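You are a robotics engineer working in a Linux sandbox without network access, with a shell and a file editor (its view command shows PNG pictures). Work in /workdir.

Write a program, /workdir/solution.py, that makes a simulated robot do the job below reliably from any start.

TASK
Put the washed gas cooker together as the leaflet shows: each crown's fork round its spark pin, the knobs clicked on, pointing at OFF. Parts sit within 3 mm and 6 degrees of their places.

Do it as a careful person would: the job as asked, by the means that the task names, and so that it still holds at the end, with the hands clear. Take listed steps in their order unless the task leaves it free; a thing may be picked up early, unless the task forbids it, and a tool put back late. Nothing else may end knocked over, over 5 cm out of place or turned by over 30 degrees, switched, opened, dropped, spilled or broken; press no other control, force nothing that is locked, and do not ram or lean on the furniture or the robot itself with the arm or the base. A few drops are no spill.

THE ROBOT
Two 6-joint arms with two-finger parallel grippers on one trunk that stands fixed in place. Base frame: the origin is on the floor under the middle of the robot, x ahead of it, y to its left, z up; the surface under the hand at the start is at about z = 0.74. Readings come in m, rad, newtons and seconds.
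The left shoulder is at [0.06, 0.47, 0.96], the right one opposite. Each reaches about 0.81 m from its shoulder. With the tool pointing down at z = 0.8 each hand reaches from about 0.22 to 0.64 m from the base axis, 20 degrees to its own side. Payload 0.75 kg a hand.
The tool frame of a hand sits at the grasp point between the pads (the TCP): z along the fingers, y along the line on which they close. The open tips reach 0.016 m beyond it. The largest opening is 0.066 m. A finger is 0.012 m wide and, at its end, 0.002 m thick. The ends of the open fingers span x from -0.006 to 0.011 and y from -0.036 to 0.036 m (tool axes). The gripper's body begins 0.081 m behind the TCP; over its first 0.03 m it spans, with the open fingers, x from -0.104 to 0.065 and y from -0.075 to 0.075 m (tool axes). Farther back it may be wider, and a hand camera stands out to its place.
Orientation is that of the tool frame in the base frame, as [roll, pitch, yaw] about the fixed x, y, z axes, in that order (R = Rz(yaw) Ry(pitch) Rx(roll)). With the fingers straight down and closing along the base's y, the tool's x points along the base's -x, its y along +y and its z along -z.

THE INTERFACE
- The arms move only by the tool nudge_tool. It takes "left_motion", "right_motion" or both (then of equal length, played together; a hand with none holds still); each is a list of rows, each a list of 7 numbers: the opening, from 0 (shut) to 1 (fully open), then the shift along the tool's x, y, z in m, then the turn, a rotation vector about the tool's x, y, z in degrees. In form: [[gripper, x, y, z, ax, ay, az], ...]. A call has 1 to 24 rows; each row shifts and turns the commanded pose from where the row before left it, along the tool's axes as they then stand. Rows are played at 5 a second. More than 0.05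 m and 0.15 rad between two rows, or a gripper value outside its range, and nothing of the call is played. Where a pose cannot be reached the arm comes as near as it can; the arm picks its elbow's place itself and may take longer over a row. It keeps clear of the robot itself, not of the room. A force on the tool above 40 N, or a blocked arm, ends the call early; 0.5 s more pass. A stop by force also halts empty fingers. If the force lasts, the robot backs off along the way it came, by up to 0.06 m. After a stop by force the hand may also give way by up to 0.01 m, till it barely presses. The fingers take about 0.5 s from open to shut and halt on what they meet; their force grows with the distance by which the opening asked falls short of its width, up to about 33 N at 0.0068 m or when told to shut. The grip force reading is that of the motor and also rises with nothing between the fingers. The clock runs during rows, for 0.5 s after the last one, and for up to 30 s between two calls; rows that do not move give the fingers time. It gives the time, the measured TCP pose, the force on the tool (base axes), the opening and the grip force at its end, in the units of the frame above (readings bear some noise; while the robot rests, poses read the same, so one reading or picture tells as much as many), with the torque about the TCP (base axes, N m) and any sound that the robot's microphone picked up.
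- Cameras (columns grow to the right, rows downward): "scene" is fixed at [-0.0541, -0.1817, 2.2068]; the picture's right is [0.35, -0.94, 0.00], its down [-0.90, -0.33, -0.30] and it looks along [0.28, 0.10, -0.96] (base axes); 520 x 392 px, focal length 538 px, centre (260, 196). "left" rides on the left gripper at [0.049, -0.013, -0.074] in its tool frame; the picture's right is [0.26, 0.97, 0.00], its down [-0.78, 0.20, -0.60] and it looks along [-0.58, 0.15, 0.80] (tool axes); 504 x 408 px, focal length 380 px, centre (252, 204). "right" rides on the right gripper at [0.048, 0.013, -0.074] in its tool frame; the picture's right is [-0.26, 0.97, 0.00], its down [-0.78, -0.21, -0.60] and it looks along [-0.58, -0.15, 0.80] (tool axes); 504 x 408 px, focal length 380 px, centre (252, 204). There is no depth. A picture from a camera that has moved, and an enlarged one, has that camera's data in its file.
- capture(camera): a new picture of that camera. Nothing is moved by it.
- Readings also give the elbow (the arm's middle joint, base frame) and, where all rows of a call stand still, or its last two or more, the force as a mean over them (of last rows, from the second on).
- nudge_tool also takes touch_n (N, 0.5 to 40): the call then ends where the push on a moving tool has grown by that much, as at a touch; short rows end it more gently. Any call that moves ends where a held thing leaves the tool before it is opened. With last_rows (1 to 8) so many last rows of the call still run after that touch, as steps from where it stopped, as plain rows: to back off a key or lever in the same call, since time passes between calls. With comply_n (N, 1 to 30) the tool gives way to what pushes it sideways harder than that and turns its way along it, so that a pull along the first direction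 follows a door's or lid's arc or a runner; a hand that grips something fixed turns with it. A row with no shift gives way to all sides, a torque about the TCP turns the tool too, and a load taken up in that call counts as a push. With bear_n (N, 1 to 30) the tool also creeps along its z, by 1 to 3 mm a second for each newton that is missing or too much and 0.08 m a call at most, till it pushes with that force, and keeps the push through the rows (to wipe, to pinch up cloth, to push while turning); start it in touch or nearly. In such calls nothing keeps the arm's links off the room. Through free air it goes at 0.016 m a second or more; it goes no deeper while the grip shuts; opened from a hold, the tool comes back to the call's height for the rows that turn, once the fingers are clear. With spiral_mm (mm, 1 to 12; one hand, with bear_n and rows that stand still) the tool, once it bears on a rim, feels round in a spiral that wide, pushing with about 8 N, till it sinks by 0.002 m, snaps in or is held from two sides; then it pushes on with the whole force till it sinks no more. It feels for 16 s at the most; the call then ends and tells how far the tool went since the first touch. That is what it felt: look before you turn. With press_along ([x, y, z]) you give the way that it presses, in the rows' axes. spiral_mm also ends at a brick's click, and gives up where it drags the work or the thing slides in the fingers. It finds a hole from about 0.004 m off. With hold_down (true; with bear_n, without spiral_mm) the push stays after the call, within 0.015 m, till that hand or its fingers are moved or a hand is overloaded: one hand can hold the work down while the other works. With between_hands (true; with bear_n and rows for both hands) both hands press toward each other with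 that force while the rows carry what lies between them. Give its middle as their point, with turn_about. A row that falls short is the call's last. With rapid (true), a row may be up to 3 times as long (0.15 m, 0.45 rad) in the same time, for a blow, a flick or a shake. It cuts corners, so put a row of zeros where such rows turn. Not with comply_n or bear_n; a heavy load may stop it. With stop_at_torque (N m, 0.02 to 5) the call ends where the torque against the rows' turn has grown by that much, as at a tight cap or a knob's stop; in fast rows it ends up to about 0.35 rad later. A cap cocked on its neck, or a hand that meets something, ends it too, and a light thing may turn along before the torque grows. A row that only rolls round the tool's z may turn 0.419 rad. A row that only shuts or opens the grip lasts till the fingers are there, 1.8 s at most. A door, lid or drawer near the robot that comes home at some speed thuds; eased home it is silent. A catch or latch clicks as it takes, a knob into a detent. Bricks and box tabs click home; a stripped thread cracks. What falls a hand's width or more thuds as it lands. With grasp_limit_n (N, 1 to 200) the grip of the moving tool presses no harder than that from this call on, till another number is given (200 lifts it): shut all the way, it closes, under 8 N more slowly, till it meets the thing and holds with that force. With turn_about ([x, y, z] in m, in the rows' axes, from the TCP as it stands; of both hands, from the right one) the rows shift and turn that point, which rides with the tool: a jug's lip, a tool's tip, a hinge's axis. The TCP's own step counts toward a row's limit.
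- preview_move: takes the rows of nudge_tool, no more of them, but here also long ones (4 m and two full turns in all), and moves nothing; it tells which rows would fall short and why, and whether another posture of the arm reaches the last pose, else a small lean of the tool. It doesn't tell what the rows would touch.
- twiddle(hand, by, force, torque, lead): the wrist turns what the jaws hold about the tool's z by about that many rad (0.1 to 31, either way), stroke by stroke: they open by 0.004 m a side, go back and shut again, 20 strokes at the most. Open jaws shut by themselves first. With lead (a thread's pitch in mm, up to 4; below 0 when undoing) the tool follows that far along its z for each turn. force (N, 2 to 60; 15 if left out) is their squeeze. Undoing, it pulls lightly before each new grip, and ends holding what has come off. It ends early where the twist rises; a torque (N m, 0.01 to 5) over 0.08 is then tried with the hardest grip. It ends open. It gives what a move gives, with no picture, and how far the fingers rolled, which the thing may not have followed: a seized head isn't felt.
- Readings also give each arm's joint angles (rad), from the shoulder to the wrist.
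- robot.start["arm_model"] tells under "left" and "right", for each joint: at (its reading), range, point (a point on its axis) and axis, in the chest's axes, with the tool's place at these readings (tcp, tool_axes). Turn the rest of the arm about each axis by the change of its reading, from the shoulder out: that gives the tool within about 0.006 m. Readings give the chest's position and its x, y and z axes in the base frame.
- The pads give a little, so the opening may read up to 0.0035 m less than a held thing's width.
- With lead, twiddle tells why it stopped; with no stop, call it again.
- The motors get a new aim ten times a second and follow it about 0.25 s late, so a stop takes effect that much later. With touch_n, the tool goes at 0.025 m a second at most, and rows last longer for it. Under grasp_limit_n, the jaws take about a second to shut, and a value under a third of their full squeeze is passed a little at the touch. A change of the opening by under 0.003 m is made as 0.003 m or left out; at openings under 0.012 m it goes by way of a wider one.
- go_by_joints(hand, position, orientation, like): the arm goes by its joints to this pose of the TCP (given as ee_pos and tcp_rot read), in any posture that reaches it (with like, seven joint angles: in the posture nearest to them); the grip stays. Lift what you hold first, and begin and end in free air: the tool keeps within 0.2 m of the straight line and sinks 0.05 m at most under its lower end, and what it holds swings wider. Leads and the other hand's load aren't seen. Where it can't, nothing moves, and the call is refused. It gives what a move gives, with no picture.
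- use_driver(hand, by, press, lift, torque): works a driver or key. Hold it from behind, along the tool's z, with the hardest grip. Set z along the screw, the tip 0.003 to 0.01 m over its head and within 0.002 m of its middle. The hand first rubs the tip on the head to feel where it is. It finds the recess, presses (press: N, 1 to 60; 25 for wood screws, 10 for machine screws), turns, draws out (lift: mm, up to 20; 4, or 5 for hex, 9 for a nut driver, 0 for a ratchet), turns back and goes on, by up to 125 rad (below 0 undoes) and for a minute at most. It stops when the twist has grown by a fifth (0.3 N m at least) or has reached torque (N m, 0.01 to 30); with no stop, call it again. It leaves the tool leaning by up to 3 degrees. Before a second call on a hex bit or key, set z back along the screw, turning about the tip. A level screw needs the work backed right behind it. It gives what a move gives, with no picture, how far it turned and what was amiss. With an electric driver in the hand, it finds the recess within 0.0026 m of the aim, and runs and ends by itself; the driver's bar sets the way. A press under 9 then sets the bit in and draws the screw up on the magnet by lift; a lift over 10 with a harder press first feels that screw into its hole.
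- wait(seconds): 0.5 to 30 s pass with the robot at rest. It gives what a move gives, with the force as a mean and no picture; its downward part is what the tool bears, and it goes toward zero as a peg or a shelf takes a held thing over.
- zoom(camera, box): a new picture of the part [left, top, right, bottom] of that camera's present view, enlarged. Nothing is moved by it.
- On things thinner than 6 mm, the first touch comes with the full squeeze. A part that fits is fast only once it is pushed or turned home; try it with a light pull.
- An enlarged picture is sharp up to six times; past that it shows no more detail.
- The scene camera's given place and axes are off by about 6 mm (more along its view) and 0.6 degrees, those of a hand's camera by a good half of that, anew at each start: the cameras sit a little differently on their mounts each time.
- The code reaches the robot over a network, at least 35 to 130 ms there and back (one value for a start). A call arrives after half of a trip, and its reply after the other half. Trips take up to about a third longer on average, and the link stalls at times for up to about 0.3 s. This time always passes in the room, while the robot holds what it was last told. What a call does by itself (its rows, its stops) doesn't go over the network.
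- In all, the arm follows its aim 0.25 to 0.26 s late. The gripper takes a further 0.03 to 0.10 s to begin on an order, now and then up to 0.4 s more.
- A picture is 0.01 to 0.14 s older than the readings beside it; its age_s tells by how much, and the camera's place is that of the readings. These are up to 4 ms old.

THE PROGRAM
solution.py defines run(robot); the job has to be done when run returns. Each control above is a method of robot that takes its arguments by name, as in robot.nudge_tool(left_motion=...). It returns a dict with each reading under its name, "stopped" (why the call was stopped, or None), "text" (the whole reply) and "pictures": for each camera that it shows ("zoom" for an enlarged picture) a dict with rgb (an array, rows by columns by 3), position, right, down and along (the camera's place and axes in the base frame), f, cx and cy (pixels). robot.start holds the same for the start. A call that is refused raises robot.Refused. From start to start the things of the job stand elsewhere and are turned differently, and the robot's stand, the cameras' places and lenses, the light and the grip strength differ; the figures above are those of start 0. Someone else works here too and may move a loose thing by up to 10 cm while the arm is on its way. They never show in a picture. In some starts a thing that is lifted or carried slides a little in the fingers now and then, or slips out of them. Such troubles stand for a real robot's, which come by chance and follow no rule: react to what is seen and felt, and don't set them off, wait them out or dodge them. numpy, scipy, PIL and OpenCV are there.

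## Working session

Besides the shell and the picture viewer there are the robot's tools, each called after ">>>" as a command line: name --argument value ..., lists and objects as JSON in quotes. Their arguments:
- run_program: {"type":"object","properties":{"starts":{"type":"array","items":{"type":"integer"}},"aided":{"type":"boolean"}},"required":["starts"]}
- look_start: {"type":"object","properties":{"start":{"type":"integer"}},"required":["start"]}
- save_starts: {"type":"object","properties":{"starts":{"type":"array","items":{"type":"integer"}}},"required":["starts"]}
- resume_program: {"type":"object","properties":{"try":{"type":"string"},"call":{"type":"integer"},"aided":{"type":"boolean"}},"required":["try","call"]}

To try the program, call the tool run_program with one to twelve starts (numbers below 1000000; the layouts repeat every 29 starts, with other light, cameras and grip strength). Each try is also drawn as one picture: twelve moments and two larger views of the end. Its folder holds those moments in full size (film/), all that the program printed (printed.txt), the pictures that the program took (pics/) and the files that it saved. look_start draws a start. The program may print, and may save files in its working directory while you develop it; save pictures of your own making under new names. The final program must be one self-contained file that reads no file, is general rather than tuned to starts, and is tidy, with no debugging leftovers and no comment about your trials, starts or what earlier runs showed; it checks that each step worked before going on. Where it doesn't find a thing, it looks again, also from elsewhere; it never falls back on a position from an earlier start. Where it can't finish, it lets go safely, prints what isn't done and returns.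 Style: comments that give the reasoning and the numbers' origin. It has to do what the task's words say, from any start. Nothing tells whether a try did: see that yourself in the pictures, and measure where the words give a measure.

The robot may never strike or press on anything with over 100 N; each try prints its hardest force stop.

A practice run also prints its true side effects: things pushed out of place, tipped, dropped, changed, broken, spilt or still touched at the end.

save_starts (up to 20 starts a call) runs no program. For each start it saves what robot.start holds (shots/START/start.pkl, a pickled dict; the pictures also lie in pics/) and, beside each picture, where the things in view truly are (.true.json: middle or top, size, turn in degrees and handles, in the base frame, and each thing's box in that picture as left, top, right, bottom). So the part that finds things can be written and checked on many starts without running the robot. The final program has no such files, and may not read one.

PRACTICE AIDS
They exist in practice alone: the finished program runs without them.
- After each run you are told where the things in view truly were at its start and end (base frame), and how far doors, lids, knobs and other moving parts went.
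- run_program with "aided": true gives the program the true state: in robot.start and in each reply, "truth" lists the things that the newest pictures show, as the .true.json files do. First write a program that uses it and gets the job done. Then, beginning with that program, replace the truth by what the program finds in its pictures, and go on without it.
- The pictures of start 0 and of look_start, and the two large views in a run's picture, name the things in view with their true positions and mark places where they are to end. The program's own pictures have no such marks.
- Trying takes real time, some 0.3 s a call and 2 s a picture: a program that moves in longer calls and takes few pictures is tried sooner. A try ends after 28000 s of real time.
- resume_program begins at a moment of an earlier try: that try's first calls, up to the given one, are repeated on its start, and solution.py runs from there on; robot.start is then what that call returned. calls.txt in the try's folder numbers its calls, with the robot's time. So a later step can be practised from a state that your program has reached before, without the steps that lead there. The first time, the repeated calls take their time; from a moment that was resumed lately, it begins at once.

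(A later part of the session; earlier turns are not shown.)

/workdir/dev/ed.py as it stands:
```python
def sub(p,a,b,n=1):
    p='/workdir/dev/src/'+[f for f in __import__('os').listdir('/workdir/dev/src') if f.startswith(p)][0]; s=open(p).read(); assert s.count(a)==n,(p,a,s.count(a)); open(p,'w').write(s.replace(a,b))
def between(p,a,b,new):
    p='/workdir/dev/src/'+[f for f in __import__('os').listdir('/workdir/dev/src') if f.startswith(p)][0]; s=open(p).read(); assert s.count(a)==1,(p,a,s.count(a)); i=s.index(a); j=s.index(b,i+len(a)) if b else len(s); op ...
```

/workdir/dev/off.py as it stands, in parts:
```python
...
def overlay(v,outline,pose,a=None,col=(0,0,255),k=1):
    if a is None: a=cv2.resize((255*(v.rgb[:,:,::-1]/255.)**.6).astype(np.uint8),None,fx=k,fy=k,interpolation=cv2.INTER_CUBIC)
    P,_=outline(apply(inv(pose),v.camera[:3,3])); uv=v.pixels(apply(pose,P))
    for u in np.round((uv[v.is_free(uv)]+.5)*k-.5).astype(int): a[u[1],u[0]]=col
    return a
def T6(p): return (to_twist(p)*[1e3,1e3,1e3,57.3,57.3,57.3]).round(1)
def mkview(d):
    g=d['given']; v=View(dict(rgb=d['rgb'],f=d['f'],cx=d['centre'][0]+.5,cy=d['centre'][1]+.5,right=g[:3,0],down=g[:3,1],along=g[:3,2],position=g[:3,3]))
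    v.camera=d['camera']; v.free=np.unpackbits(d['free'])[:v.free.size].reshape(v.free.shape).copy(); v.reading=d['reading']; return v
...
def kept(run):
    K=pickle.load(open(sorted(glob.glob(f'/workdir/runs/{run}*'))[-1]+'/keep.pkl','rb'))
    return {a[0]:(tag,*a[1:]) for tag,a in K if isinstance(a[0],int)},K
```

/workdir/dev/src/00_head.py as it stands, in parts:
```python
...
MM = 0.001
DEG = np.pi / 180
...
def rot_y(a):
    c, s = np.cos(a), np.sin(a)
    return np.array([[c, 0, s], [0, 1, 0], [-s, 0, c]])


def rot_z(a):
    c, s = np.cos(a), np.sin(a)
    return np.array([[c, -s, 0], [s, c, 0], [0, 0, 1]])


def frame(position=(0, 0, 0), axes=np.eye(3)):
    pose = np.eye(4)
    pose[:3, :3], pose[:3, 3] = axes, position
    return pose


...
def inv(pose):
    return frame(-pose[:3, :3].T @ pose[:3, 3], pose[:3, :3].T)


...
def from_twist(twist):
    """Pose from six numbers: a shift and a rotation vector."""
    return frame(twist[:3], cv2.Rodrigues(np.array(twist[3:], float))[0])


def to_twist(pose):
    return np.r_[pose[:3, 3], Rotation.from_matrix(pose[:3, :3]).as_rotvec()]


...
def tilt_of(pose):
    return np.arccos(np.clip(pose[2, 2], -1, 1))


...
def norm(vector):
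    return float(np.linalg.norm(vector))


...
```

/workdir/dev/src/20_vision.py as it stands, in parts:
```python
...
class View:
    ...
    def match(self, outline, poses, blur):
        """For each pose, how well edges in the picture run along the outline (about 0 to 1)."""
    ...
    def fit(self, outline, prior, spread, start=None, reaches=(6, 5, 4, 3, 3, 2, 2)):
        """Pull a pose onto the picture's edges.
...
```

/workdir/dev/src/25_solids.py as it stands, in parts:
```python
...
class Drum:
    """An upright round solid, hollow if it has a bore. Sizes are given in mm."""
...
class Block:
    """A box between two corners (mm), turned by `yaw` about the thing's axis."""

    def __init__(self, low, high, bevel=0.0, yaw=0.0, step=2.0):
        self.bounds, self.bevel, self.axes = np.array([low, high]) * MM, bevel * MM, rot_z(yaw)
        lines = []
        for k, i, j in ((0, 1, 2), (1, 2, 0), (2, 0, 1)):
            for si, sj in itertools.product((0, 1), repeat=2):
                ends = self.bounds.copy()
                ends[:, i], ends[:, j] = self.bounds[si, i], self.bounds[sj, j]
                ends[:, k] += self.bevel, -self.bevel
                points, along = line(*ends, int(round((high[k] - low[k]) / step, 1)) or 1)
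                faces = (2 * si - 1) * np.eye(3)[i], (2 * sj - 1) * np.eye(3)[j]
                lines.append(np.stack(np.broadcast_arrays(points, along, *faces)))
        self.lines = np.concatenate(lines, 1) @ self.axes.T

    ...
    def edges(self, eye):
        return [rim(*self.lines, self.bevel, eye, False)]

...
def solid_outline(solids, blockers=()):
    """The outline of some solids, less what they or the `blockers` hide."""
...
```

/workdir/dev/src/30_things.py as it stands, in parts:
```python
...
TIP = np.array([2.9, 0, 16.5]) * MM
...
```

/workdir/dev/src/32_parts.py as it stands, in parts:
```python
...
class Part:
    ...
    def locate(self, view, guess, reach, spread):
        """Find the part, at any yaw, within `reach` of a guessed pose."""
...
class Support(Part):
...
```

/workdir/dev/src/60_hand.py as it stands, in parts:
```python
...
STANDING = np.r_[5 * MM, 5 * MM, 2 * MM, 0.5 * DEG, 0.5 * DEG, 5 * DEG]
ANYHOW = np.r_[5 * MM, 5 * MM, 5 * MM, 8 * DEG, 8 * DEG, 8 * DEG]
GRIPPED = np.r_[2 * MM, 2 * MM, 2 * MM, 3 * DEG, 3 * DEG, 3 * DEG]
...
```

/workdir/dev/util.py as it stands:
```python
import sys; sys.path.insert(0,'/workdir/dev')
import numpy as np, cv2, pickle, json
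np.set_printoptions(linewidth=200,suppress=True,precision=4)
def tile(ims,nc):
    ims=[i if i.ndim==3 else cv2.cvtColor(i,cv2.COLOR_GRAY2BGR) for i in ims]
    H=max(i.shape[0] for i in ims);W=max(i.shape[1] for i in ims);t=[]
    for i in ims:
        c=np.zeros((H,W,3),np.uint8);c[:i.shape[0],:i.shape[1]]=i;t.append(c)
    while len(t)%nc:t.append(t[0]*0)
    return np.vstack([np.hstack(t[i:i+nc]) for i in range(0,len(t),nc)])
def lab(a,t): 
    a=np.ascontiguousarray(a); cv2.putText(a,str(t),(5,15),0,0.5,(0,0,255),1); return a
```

View /workdir/dev/a.png

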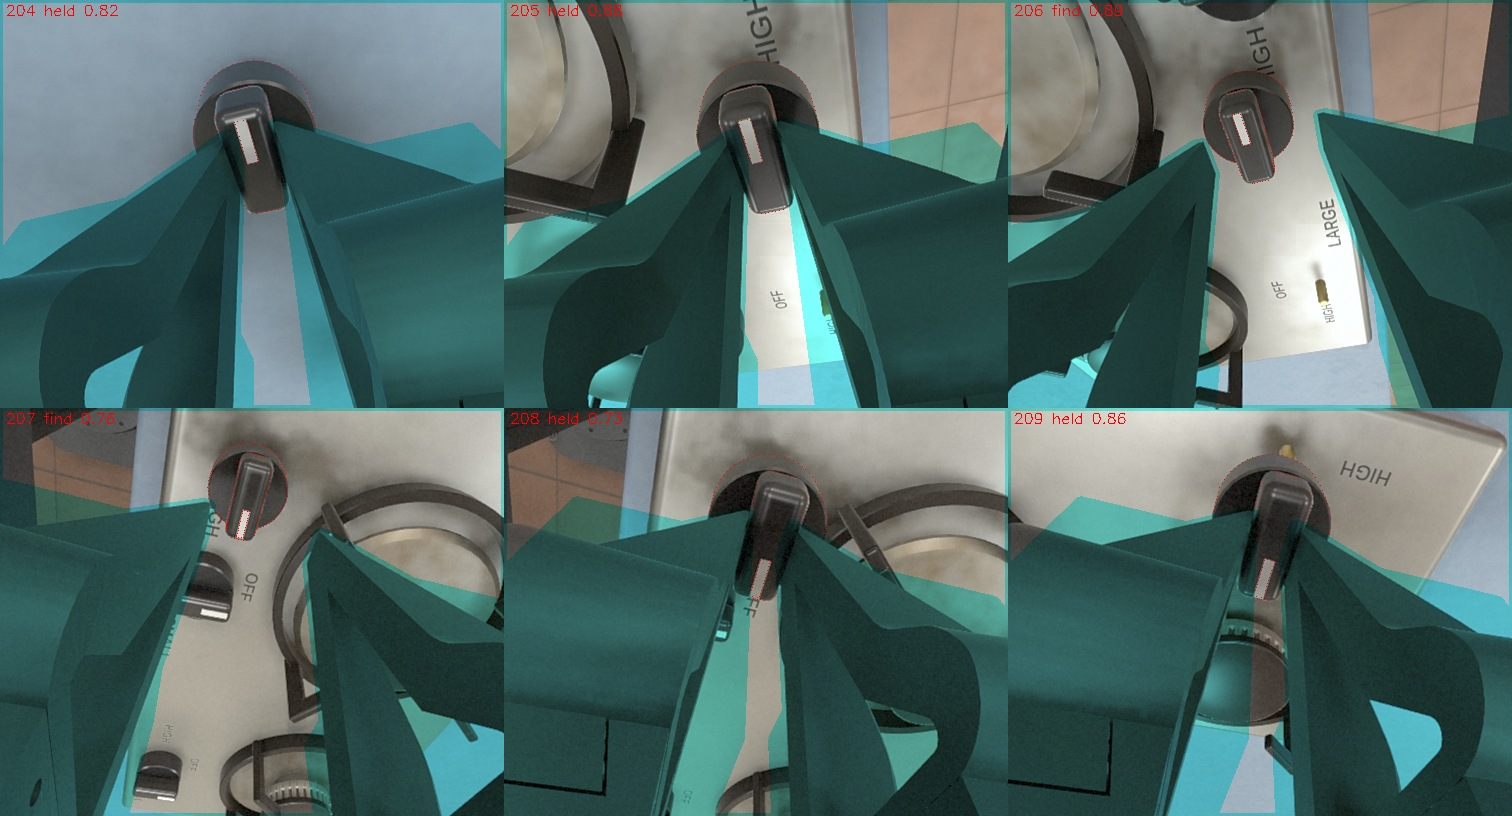

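```bash
cd /workdir/dev; cat > t24.py <<'E'
from off import *
N,K=kept('020_start0')
for n in range(201,214):
    if n not in N: continue
    t=N[n][-1]
    print(n,N[n][0],N[n][1],[(np.round(np.array(x['centre'])*1e3).astype(int).tolist(),x['yaw'],x['tilt']) for x in t if 'support' in x['name']][0], T6(N[n][4]['reading']))
E
python t24.py | cut -c1-260; cd ..; ls runs/020_start0/film; ls runs/020_start0/pics | tail -30 | tr '\n' ' '; sed -n 900,920p runs/020_start0/calls.txt
```

```text
201 check knob ([371, 0, 821], 0.0, 0) [270.6 -12.  863.   -8.1 176.7  -1.2]
202 cooker None ([371, 0, 821], 0.0, 0) [270.6 -12.  863.   -8.1 176.7  -1.2]
203 find knob ([371, 0, 821], 0.0, 0) [ 550.6 -304.6  796.9   54.7  167.9  -10.1]
204 held knob ([371, 0, 821], 0.0, 0) [ 562.4 -318.2  773.5   53.4  169.5  -11.6]
205 held knob ([360, 13, 825], 7.0, 4) [ 280.1   39.   837.9 -130.1  120.9   -1.5]
206 find knob ([360, 13, 825], 7.0, 4) [ 277.4   25.9  855.8 -131.   122.3   -1. ]
207 find knob ([360, 13, 825], 7.0, 4) [ 280.8   61.1  882.2 -123.7 -128.4   -0.8]
208 held knob ([360, 13, 825], 7.0, 4) [ 283.1   50.7  859.1 -121.1 -128.1   -1.6]
209 held knob ([360, 13, 825], 7.0, 4) [ 275.5  164.9  876.9    1.  -178.8    0.6]
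210 cooker None ([360, 13, 825], 7.0, 4) [ 275.5  164.9  876.9    1.  -178.8    0.6]
211 held knob ([360, 13, 825], 7.0, 4) [ 276.1  166.5  844.7    1.7 -177.4   -1.4]
212 cooker None ([360, 13, 825], 7.0, 4) [ 276.1  166.5  844.7    1.7 -177.4   -1.4]
213 check knob ([360, 13, 825], 7.0, 4) [ 264.8  169.1  890.2    1.1 -177.1   -2.8]
00_0s.png
01_38s.png
02_121s.png
03_178s.png
04_238s.png
05_338s.png
06_536s.png
07_679s.png
08_757s.png
09_885s.png
10_1089s.png
11_1242s.png
894_right.json 894_right.png 906_right.json 906_right.png 908_right.json 908_right.png 913_right.json 913_right.png 923_right.json 923_right.png 925_right.json 925_right.png 936_right.json 936_right.png 939_right.json 939_right.png 951_right.json 951_right.png 954_left.json 954_left.png 965_left.json 965_left.png 967_left.json 967_left.png 972_left.json 972_left.png 987_left.json 987_left.png 989_left.json 989_left.png 900 1154.1 s nudge_tool
901 1156.5 s nudge_tool
902 1156.7 s capture
903 1161.4 s nudge_tool
904 1165.3 s nudge_tool
905 1165.4 s capture
906 1166.5 s nudge_tool
907 1167.5 s nudge_tool
908 1168.3 s nudge_tool
909 1169.1 s nudge_tool
910 1169.9 s nudge_tool
911 1170.7 s nudge_tool
912 1171.5 s nudge_tool
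913 1172.3 s nudge_tool
914 1173.7 s nudge_tool
915 1175.1 s nudge_tool
916 1175.2 s capture
917 1179.5 s nudge_tool
918 1179.6 s capture
919 1180.8 s nudge_tool
920 1181.6 s nudge_tool
```

```bash
cd /workdir/dev; cat > t25.py <<'E'
from off import *
import sys
N,K=kept('020_start0')
def truth(t,pose,kind):
    x=min((x for x in t if kind in x['name']),key=lambda x:norm(np.array(x['centre'][:2])-pose[:2,3])); return x
def carried(dev,pose):
    s=np.array([to_twist(inv(pose)@from_twist(1e-5*a)@pose)/1e-5 for a in np.eye(6)]).T*dev
    return s@s.T
P=Support()
import copy
for variant in (0,1,2):
    P.solids=list(Support.solids); 
    if variant>=1: P.solids[0]=Drum(59.4,0,10,55,0.3,crease=True)
    P.outline=solid_outline(P.solids)
    if variant==2: P.solids[0]=Drum(59.4,0,10,55,0.3,crease=True,count=144); P.outline=solid_outline(P.solids)
    print('variant',variant)
    for n in sorted(N):
        tag,name,pose,prior,v,t=N[n]
        if name!='pot support' or tag!='held': continue
        v=mkview(v)
        if N.get(n-1,[0])[0]=='find':
            # planned grasp
            G=min((Support.grips[0].pose(h*DEG,l*DEG) for h in (45,135,225,315) for l in (0,15)),key=lambda g:norm(to_twist(prior@g)[3:]))
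            slip=to_twist(frame(-TIP)@prior@G@frame(TIP))*(1,0,1,0,1,0)
            held=frame(TIP)@from_twist(slip)@frame(-TIP)@inv(G); h0=held; print()
        f=v.fit(P.outline,held,carried(np.r_[2*MM,.4*MM,2*MM,.5*DEG,3*DEG,.5*DEG],frame(-TIP)@held))
        print(n,f'{f.share:.2f}',T6(frame(-TIP)@f.pose@inv(h0)@frame(TIP)),end=' ')
E
python t25.py | tr -s ' ' | cut -c1-200
```

```text
variant 0

88 0.52 [ 0.3 -0.3 -3.4 0.4 1.7 0.2] 89 0.57 [ 0.2 -0.3 -3.1 0.3 1.5 0.2] 91 0.49 [ 0. -0.5 -1.6 0.8 -0.2 0.3] 
98 0.55 [-1. -0.3 -2.5 -0. 3. 0.1] 99 0.56 [-1. -0.3 -2.4 -0.1 3. 0.1] 101 0.57 [-0.7 -0.1 -1.6 0.6 -2. 0.2] 
106 0.65 [-2.6 -0.2 -2.6 0.4 3.1 0.2] 107 0.62 [-2.6 -0.2 -2.5 0.4 3.1 0.2] 109 0.55 [-2.2 -0.2 -2.7 0.1 1.2 0.2] 
114 0.58 [-0.7 -0.1 -0.9 0.5 1.2 0.4] 115 0.57 [ 0.8 0. -2.8 0.3 1.9 0.2] 117 0.49 [ 0.3 -0.2 -1.6 0.3 1.9 0.5] 
122 0.55 [ 2.9 0.2 -4.8 -0.5 0.7 0. ] 123 0.54 [ 3.5 0.3 -3.7 -0.1 -1.2 0.2] 125 0.37 [ 1.5 -0.3 -0.7 0.7 -0.3 1. ] 
130 0.61 [ 0.7 -0.1 -1.7 -0.3 0.6 -0.1] 131 0.52 [ 0.8 -0.2 -2.2 -0.4 -0.2 -0.2] 133 0.60 [ 0.8 -0.1 -1.6 -0.3 0.4 -0.3] 
138 0.52 [ 0.5 -0.1 -2.7 -0.2 -0.7 -0.2] 139 0.56 [ 0.5 -0.1 -2.8 -0.2 -0.6 -0.2] 141 0.59 [ 0.6 -0.2 -2. -0. 0.6 -0.2] 
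146 0.33 [ 1.7 -0.6 0.5 0. 1.6 -0.5] 147 0.55 [ 2.6 -0.3 2.2 -0.1 0.6 -0. ] 149 0.56 [ 3. -0.4 1.9 -0.2 -0.4 0.1] 
154 0.59 [ 0.7 -0.2 -2.3 -0. -2.1 -0.3] 155 0.62 [ 0.1 -0.3 -2.1 -0.1 -0.4 -0.2] 157 0.55 [ 0.1 -0.2 -0.9 0. 0.7 -0.3] 
162 0.49 [-2. -0.1 -1.2 0.3 3.7 -0.3] 163 0.48 [-1.9 0.2 -1.5 0.8 3.3 -0.3] 165 0.47 [-1.9 0. -1.5 0.5 3.3 -0.1] 
170 0.52 [-2.6 0.1 -1. 0.4 3.2 -0. ] 171 0.62 [-2.4 0.3 -1.8 0.9 2.8 -0.2] 173 0.56 [-0.7 -0. -0.6 0.3 -0.1 -0.2] variant 1

88 0.56 [ 0.3 -0.2 -2.2 0.5 2. 0.1] 89 0.54 [ 0.8 -0. -1.8 0.5 0.7 0.3] 91 0.53 [ 0.1 -0.4 -1.9 0.9 -0.4 0.3] 
98 0.60 [ 0. -0.1 -1.8 0.4 1.3 0.3] 99 0.57 [-0.4 -0.1 -1.1 0.3 2. 0.2] 101 0.50 [-0.1 0.1 -2.1 0.5 -1.5 0.2] 
106 0.41 [ 0.7 0.3 4.5 0.8 -2.4 0.7] 107 0.62 [-1.7 -0.1 -1.5 0.5 1.5 0.1] 109 0.44 [-1.3 -0.1 -0.9 0.1 -0.1 0.1] 
114 0.58 [-0.8 -0.1 -1.5 0.6 1.3 0.3] 115 0.54 [ 0.6 0. -2.7 0.3 2.1 0.2] 117 0.51 [ 0.3 -0.2 -1.5 0.3 2. 0.4] 
122 0.30 [ 1.3 -0.5 -2.6 0.5 0.6 0.4] 123 0.56 [ 3. 0.1 -4.4 -0.6 0.5 0. ] 125 0.32 [ 1.5 -0.3 -0.5 0.7 -0.1 1. ] 
130 0.62 [ 0.7 -0.1 -1.9 -0.3 0.6 -0.1] 131 0.60 [ 0.7 -0.1 -1.7 -0.3 0.3 -0.3] 133 0.61 [ 0.8 -0.2 -1.8 -0.3 0.4 -0.3] 
138 0.54 [ 0.5 -0.1 -2.8 -0.2 -0.7 -0.2] 139 0.61 [ 0.5 -0.1 -1.9 0.2 0.6 -0. ] 141 0.61 [ 0.6 -0.2 -2.1 -0. 0.6 -0.2] 
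146 0.27 [ 0.9 -0.7 0.2 -0. 1.2 -0.3] 147 0.22 [-0.2 -0.2 -2.2 0.2 2.7 0.3] 149 0.25 [ 0.8 -0.2 1.6 -0.4 -1.3 -0.3] 
154 0.60 [ 0.7 -0.2 -2.3 -0. -2.1 -0.3] 155 0.56 [-0. -0.2 -0.8 0.1 0.7 -0.2] 157 0.56 [ 0.1 -0.2 -1.1 0. 0.7 -0.3] 
162 0.53 [-0.8 0. -0.4 0.5 1.5 -0.5] 163 0.56 [-0.6 -0. -0.4 0.5 1.1 -0.4] 165 0.51 [-1.9 -0. -1.7 0.5 3.4 -0.1] 
170 0.57 [-1.2 0.1 -0.1 0.3 0.9 -0.1] 171 0.59 [-2.3 0.2 -1.8 0.8 2.8 -0.2] 173 0.51 [-1.1 -0. -0.4 0.3 0.7 -0.2] variant 2

88 0.54 [ 0.4 -0.2 -2.4 0.5 1.9 0.2] 89 0.54 [ 0.6 -0.1 -2.1 0.5 1.2 0.3] 91 0.49 [ 0.1 -0.4 -1.9 0.9 -0.4 0.3] 
98 0.58 [-0.2 -0.1 -1.5 0.4 1.9 0.3] 99 0.54 [-0.4 -0.1 -1.3 0.4 2.2 0.3] 101 0.53 [-0.7 -0.1 -2. 0.5 -1.5 0.2] 
106 0.34 [ 1.2 0.4 4.8 0.8 -3.8 0.9] 107 0.56 [-2. -0.3 -0.9 0.2 1.9 -0. ] 109 0.45 [-1.8 -0. -1. 0.4 1. 0. ] 
114 0.58 [-0.9 -0.1 -1.5 0.6 1.6 0.3] 115 0.55 [ 0.6 0. -2.9 0.4 2.3 0.2] 117 0.52 [ 0.6 -0. -2.7 0.3 1.9 0.3] 
122 0.53 [ 2.9 0.1 -4.7 -0.6 0.5 0.1] 123 0.54 [ 3.6 0.4 -4.2 -0.2 -1.4 0.2] 125 0.36 [ 1.8 -0.4 -0.3 0.5 -0.7 1.2] 
130 0.56 [ 0.5 -0.1 -2.1 -0.4 1.1 -0.1] 131 0.61 [ 0.9 -0.2 -3. -0.4 -0.9 -0.3] 133 0.58 [ 0.7 -0.2 -1.9 -0.4 0.4 -0.3] 
138 0.56 [ 0.7 -0.2 -3.3 -0.2 -0.9 -0.1] 139 0.58 [ 0.5 -0.1 -2. 0.2 0.7 -0. ] 141 0.55 [ 0.6 -0.2 -2.3 -0.1 0.7 -0.2] 
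146 0.25 [ 0.6 -0.1 -1.2 0.1 2.4 0.1] 147 0.23 [-0.4 -0.2 -1.3 0.5 4. 0.2] 149 0.34 [ 0.2 0.2 0.2 -0.1 4.5 -0.1] 
154 0.59 [ 0.2 -0.2 -2.3 -0.1 -0.8 -0.3] 155 0.52 [ 0. -0.2 -1.3 0. 0.7 -0.2] 157 0.55 [ 0.1 -0.2 -1.3 0. 0.8 -0.3] 
162 0.52 [-0.6 -0.1 -1.2 0.5 1.3 -0.5] 163 0.54 [-1.7 0.2 -2.1 1.1 3.2 -0.4] 165 0.49 [-1.6 0.3 -2.4 0.9 2.9 0.1] 
170 0.54 [-1.4 0.1 0. 0.3 1.3 -0.2] 171 0.59 [-2.4 0.3 -1.9 0.9 3. -0.2] 173 0.50 [-2.6 0.2 -1.6 0.7 3.9 -0.1] 
```

```bash
cd /workdir/dev; cat > t26.py <<'E'
from off import *
N,K=kept('020_start0')
P=Support(); P.solids=list(Support.solids); P.solids[0]=Drum(59.4,0,10,55,0.3,crease=True,count=144); P.outline=solid_outline(P.solids)
out=[]
for n,(x0,y0) in ((129,(90,0)),(131,(40,0))):
    tag,name,pose,prior,v,t=N[n]; v=mkview(v)
    f=v.fit(P.outline,pose,STANDING if tag=='find' else GRIPPED); print(f.share,T6(inv(pose)@f.pose))
    a=overlay(v,P.outline,f.pose,k=4); out.append(a[y0*4:(y0+190)*4,x0*4:(x0+380)*4])
cv2.imwrite('a.png',np.vstack(out))
E
python t26.py
```

```text
0.5972587394077556 [-0.3  0.1  1.2 -0.1 -0.1  0. ]
0.6417353234571584 [-0.1 -0.1 -0.5 -0.4  0.4  0.3]
```

View /workdir/dev/a.png

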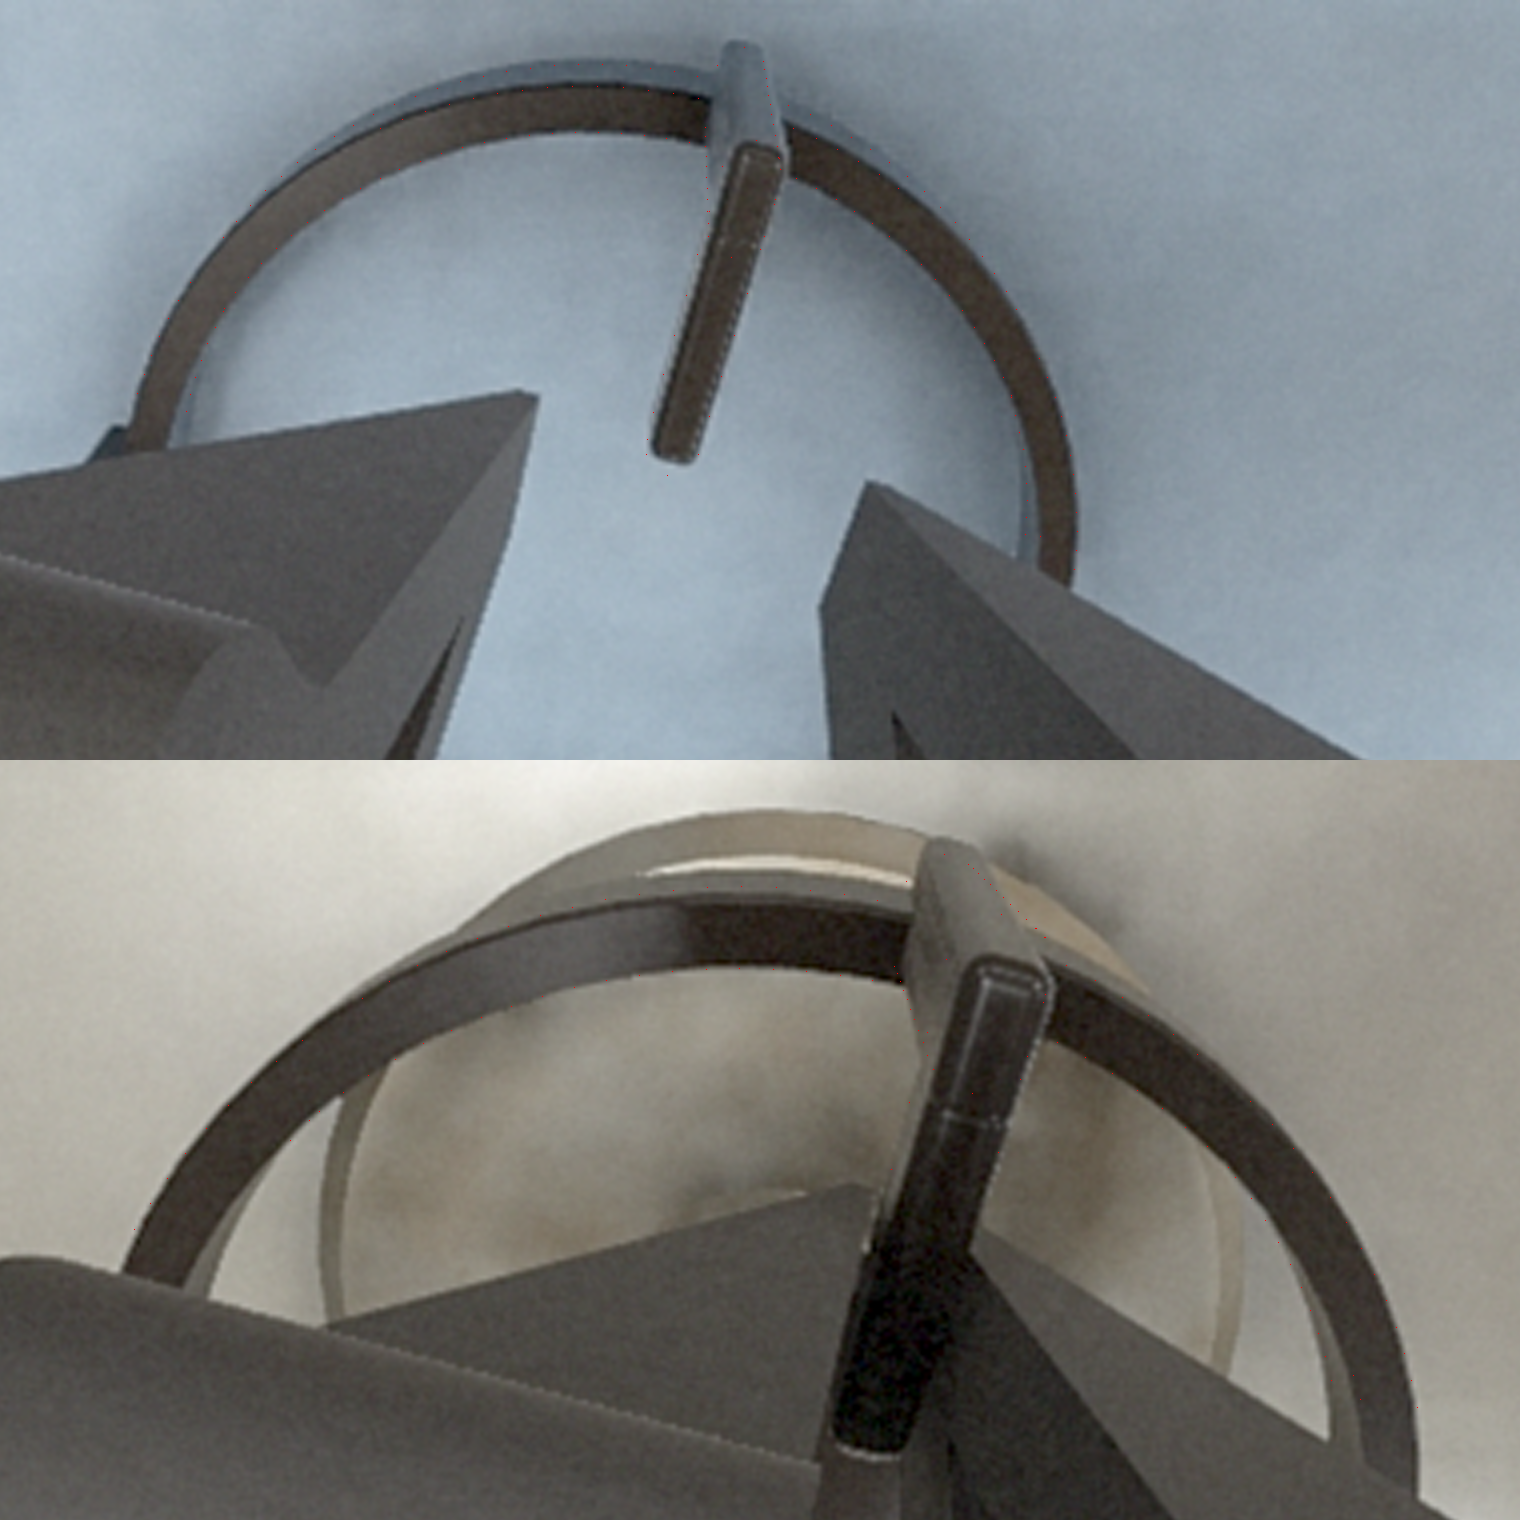

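```bash
cd /workdir/dev; python - <<'E'
from ed import *
sub('25','def __init__(self, low, high, bevel=0.0, yaw=0.0, step=2.0):\n        self.bounds, self.bevel, self.axes = np.array([low, high]) * MM, bevel * MM, rot_z(yaw)',
 'def __init__(self, low, high, bevel=0.0, yaw=0.0, step=2.0, crease=False):\n        self.bounds, self.bevel, self.axes = np.array([low, high]) * MM, bevel * MM, rot_z(yaw)\n        self.crease = crease')
sub('25','eye, False)]','eye, self.crease)]')
E
cat > t27.py <<'E'
from off import *
N,K=kept('020_start0')
def model(p):
    ro,ri,h,w,top,inner,outer,bev,low=p
    return solid_outline([Drum(ro,0,h,ri,0.3,crease=True)]+[Block(l,(outer,w,top),bev,yaw*DEG,3.7,True) for yaw in (45,135,225,315) for l in ((55.5,-w,1),(inner,-w,low))])
V=[]
for n in sorted(N):
    tag,name,pose,prior,v,t=N[n]
    if name=='pot support' and n in (87,129,161,105,113,135,151,175,130,131,88,162,139):
        V.append([n,tag,mkview(v),pose])
def score(p,upd=False):
    o=model(p); s=0
    for e in V:
        f=e[2].fit(o,e[3],ANYHOW,reaches=(3,2,2,2)); s+=f.share
        if upd: e[3]=f.pose
    return s/len(V)
p=np.array([59.4,55,10,2.25,45.5,34.3,63.6,.9,37]); steps=np.array([.25,.25,.6,.15,.6,.6,.5,.3,1.])
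P=Support(); P.outline=model(p)
for e in V:
    fs=[e[2].fit(P.outline,e[3]@from_twist(np.random.randn(6)*[1e-3,1e-3,2e-3,.02,.02,.01]),ANYHOW) for _ in range(12)]; e[3]=max(fs,key=lambda f:f.hits).pose
best=score(p,True); print(best)
for it in range(4):
    for k in range(9):
        for s in (1,-1):
            q=p.copy(); q[k]+=s*steps[k]; c=score(q)
            if c>best+1e-3: p=q; best=score(p,True); break
    print(p.round(2),best)
for e in V:
    if e[1]!='held':
        t=N[e[0]][-1]; x=min((x for x in t if 'support' in x['name']),key=lambda x:norm(np.array(x['centre'][:2])-e[3][:2,3])); print(e[0],e[1],T6(e[3]),x['centre'],x['size'],round(tilt_of(e[3])/DEG,1))
E
time python t27.py
```

```text
0.6425209669471988
[59.65 54.75 10.6   2.25 44.9  33.7  64.1   0.9  38.  ] 0.7915592681407253
[59.65 54.75 10.6   2.25 44.3  33.7  64.1   0.9  39.  ] 0.7959457361481699
[59.65 54.75 10.6   2.25 44.9  34.3  64.1   1.2  40.  ] 0.8070987104973716
[59.65 54.75 11.2   2.25 44.9  34.3  64.1   1.2  40.  ] 0.8081972006038943
87 find [ 330.8 -400.7  739.6    0.1   -0.3    3.7] [0.319, -0.402, 0.763] [0.119, 0.119, 0.046] 0.3
105 find [ 381.4 -162.   797.3   -0.6   -1.2    2.1] [0.372, -0.164, 0.821] [0.119, 0.119, 0.046] 1.4
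113 find [ 381.5 -162.7  797.3   -0.6   -1.4    1.9] [0.372, -0.164, 0.821] [0.119, 0.119, 0.046] 1.6
129 find [348.8 389.8 738.8  -0.2   0.2  28.6] [0.346, 0.387, 0.763] [0.119, 0.119, 0.046] 0.3
135 check [378.    4.5 796.1   0.2   0.3  -0.1] [0.371, -0.001, 0.821] [0.119, 0.119, 0.046] 0.3
151 check [378.6   4.1 796.    0.3   0.1  90.4] [0.371, 0.0, 0.821] [0.119, 0.119, 0.046] 0.3
161 find [535.2 390.2 737.9  -0.    0.1  45.6] [0.531, 0.388, 0.763] [0.119, 0.119, 0.046] 0.1
175 check [375.3 171.5 796.4   0.1   0.6   0.3] [0.37, 0.166, 0.821] [0.119, 0.119, 0.046] 0.6
real	0m21.114s
user	0m21.199s
sys	0m0.112s
```

```bash
cd /workdir/dev; python - <<'E'
from ed import *
between('32','    solids = [Drum(59.4','    # By the inner end','''    solids = [Drum(59.6, 0, 11, 54.8, 0.3, crease=True),
              *(Block(low, (64, 2.25, 45), 1.1, yaw * DEG, 3.7, crease=True) for yaw in (45, 135, 225, 315)
                for low in ((55.5, -2.25, 1), (34.2, -2.25, 39)))]
''')
E
cat > t25.py <<'E'
from off import *
import sys
N,K=kept('020_start0')
def carried(dev,pose):
    s=np.array([to_twist(inv(pose)@from_twist(1e-5*a)@pose)/1e-5 for a in np.eye(6)]).T*dev
    return s@s.T
P=Support()
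for n in sorted(N):
    tag,name,pose,prior,v,t=N[n]
    if name!='pot support' or tag=='scene': continue
    v=mkview(v)
    if tag!='held':
        f=P.locate(v,prior,20*MM if tag=='find' else 4*MM,STANDING if tag=='find' else ANYHOW)
        print('\n',n,tag,f'{f.share:.2f}',(f.pose[:3,3]*1e3).round(1),round(tilt_of(f.pose)/DEG,1),end=''); continue
    if N.get(n-1,[0])[0]=='find':
        G=min((Support.grips[0].pose(h*DEG,l*DEG) for h in (45,135,225,315) for l in (0,15)),key=lambda g:norm(to_twist(prior@g)[3:]))
        slip=to_twist(frame(-TIP)@prior@G@frame(TIP))*(1,0,1,0,1,0)
        held=frame(TIP)@from_twist(slip)@frame(-TIP)@inv(G); h0=held
    guesses = [frame(TIP + (x, 0, z), rot_y(swing)) @ frame(-TIP) @ held for swing in np.arange(-24, 25, 4) * DEG for x in np.arange(-8, 8.1) * MM for z in np.arange(-10, 10.1, 2) * MM]
    best = np.argsort(-v.match(P.outline, guesses, 2.0))[:3]
    f=max((v.fit(P.outline,s,carried(np.r_[2*MM,.4*MM,2*MM,.5*DEG,3*DEG,.5*DEG],frame(-TIP)@s)) for s in (held,*(guesses[k] for k in best))),key=lambda f:f.hits)
    print(' |',f'{f.share:.2f}',T6(frame(-TIP)@f.pose@inv(h0)@frame(TIP))[[0,2,3,4]],end='')
E
python t25.py | tr -s ' ' | cut -c1-200
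```

```text
 87 find 0.78 [ 330.8 -400.7 739.7] 0.3 | 0.83 [ 0.8 -1.3 0.4 0.1] | 0.84 [ 0.7 -1. 0.3 0.1] | 0.65 [ 0.7 -2.1 0.6 -2.1]
 93 check 0.43 [ 381.9 -161.5 805. ] 7.8
 95 find 0.33 [ 379.9 -168.2 801.9] 6.5
 97 find 0.78 [ 381.5 -162.5 797.7] 1.2 | 0.81 [ 0. -1.4 0.2 0.9] | 0.75 [-0.7 -1.2 0.2 2.6] | 0.70 [-1.1 -1. 0.1 0.5]
 103 check 0.45 [ 383. -167.3 801.8] 3.4
 105 find 0.84 [ 381.3 -162. 797.4] 1.4 | 0.81 [-1.7 -0.8 0.3 0.7] | 0.86 [-1.7 -0.7 0.5 0.7] | 0.64 [-2.3 -1.7 0.1 1.9]
 111 check 0.35 [ 387. -164.1 810.1] 4.9
 113 find 0.81 [ 381.4 -162.7 797.4] 1.5 | 0.80 [-0.9 -1. 0.4 1.1] | 0.80 [-0.3 -0.4 0.2 6.1] | 0.65 [-1.3 -0.9 -0.1 8.1]
 119 check 0.39 [ 386. -165. 800.3] 2.9
 121 find 0.78 [ 381.1 -160.6 797.1] 0.9 | 0.74 [ 3.5 -3.5 -1.4 0. ] | 0.78 [ 3.5 -3.2 -0.7 0.2] | 0.63 [ 3.4 -3.1 -0.6 0.2]
 127 check 0.81 [ 382.5 -164.5 797. ] 1.9
 129 find 0.85 [348.8 389.8 738.8] 0.3 | 0.82 [ 0.2 -0.8 0.1 0.8] | 0.79 [ 0.6 -1.1 0.1 -0.1] | 0.79 [ 0.3 -0.9 0. 0.7]
 135 check 0.86 [378. 4.6 796.2] 0.3
 137 find 0.77 [378.3 3.9 796.7] 0.2 | 0.71 [ 0.6 -1.7 0.3 -0.1] | 0.80 [ 0.5 -1.6 0.5 -0. ] | 0.76 [ 0.2 -1.5 0.3 0.7]
 143 check 0.57 [378.8 3.8 799.3] 3.2
 145 find 0.37 [379.7 3.3 802.3] 4.8 | 0.78 [2.6 4.2 0.3 0.6] | 0.77 [2.6 4.4 0.4 0.6] | 0.74 [2.6 4.4 0.4 0.7]
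 151 check 0.81 [378.6 4.1 796.3] 0.4
 153 find 0.74 [378.5 3.9 796.7] 0.2 | 0.69 [-0. -0.2 0.4 -0. ] | 0.76 [-0. -0. 0.3 0. ] | 0.64 [ 0. -0.2 0.4 0.1]
 159 check 0.80 [378.8 4.2 796.4] 0.4
 161 find 0.80 [535.1 390.2 738. ] 0.2 | 0.76 [-0.5 -1. 0.5 0.7] | 0.80 [-0.6 -1.2 0.5 0.7] | 0.70 [-1.1 -0.9 0.4 1.9]
 167 check 0.69 [373.7 170.8 795.8] 0.6
 169 find 0.72 [373.5 171.1 796.9] 0.2 | 0.78 [-1.2 -0.7 0.2 0.5] | 0.77 [-1.3 -0.7 0.2 0.6] | 0.71 [-1.7 -0.5 0.2 1.7]
 175 check 0.67 [375.1 171.7 794.7] 2.4
```

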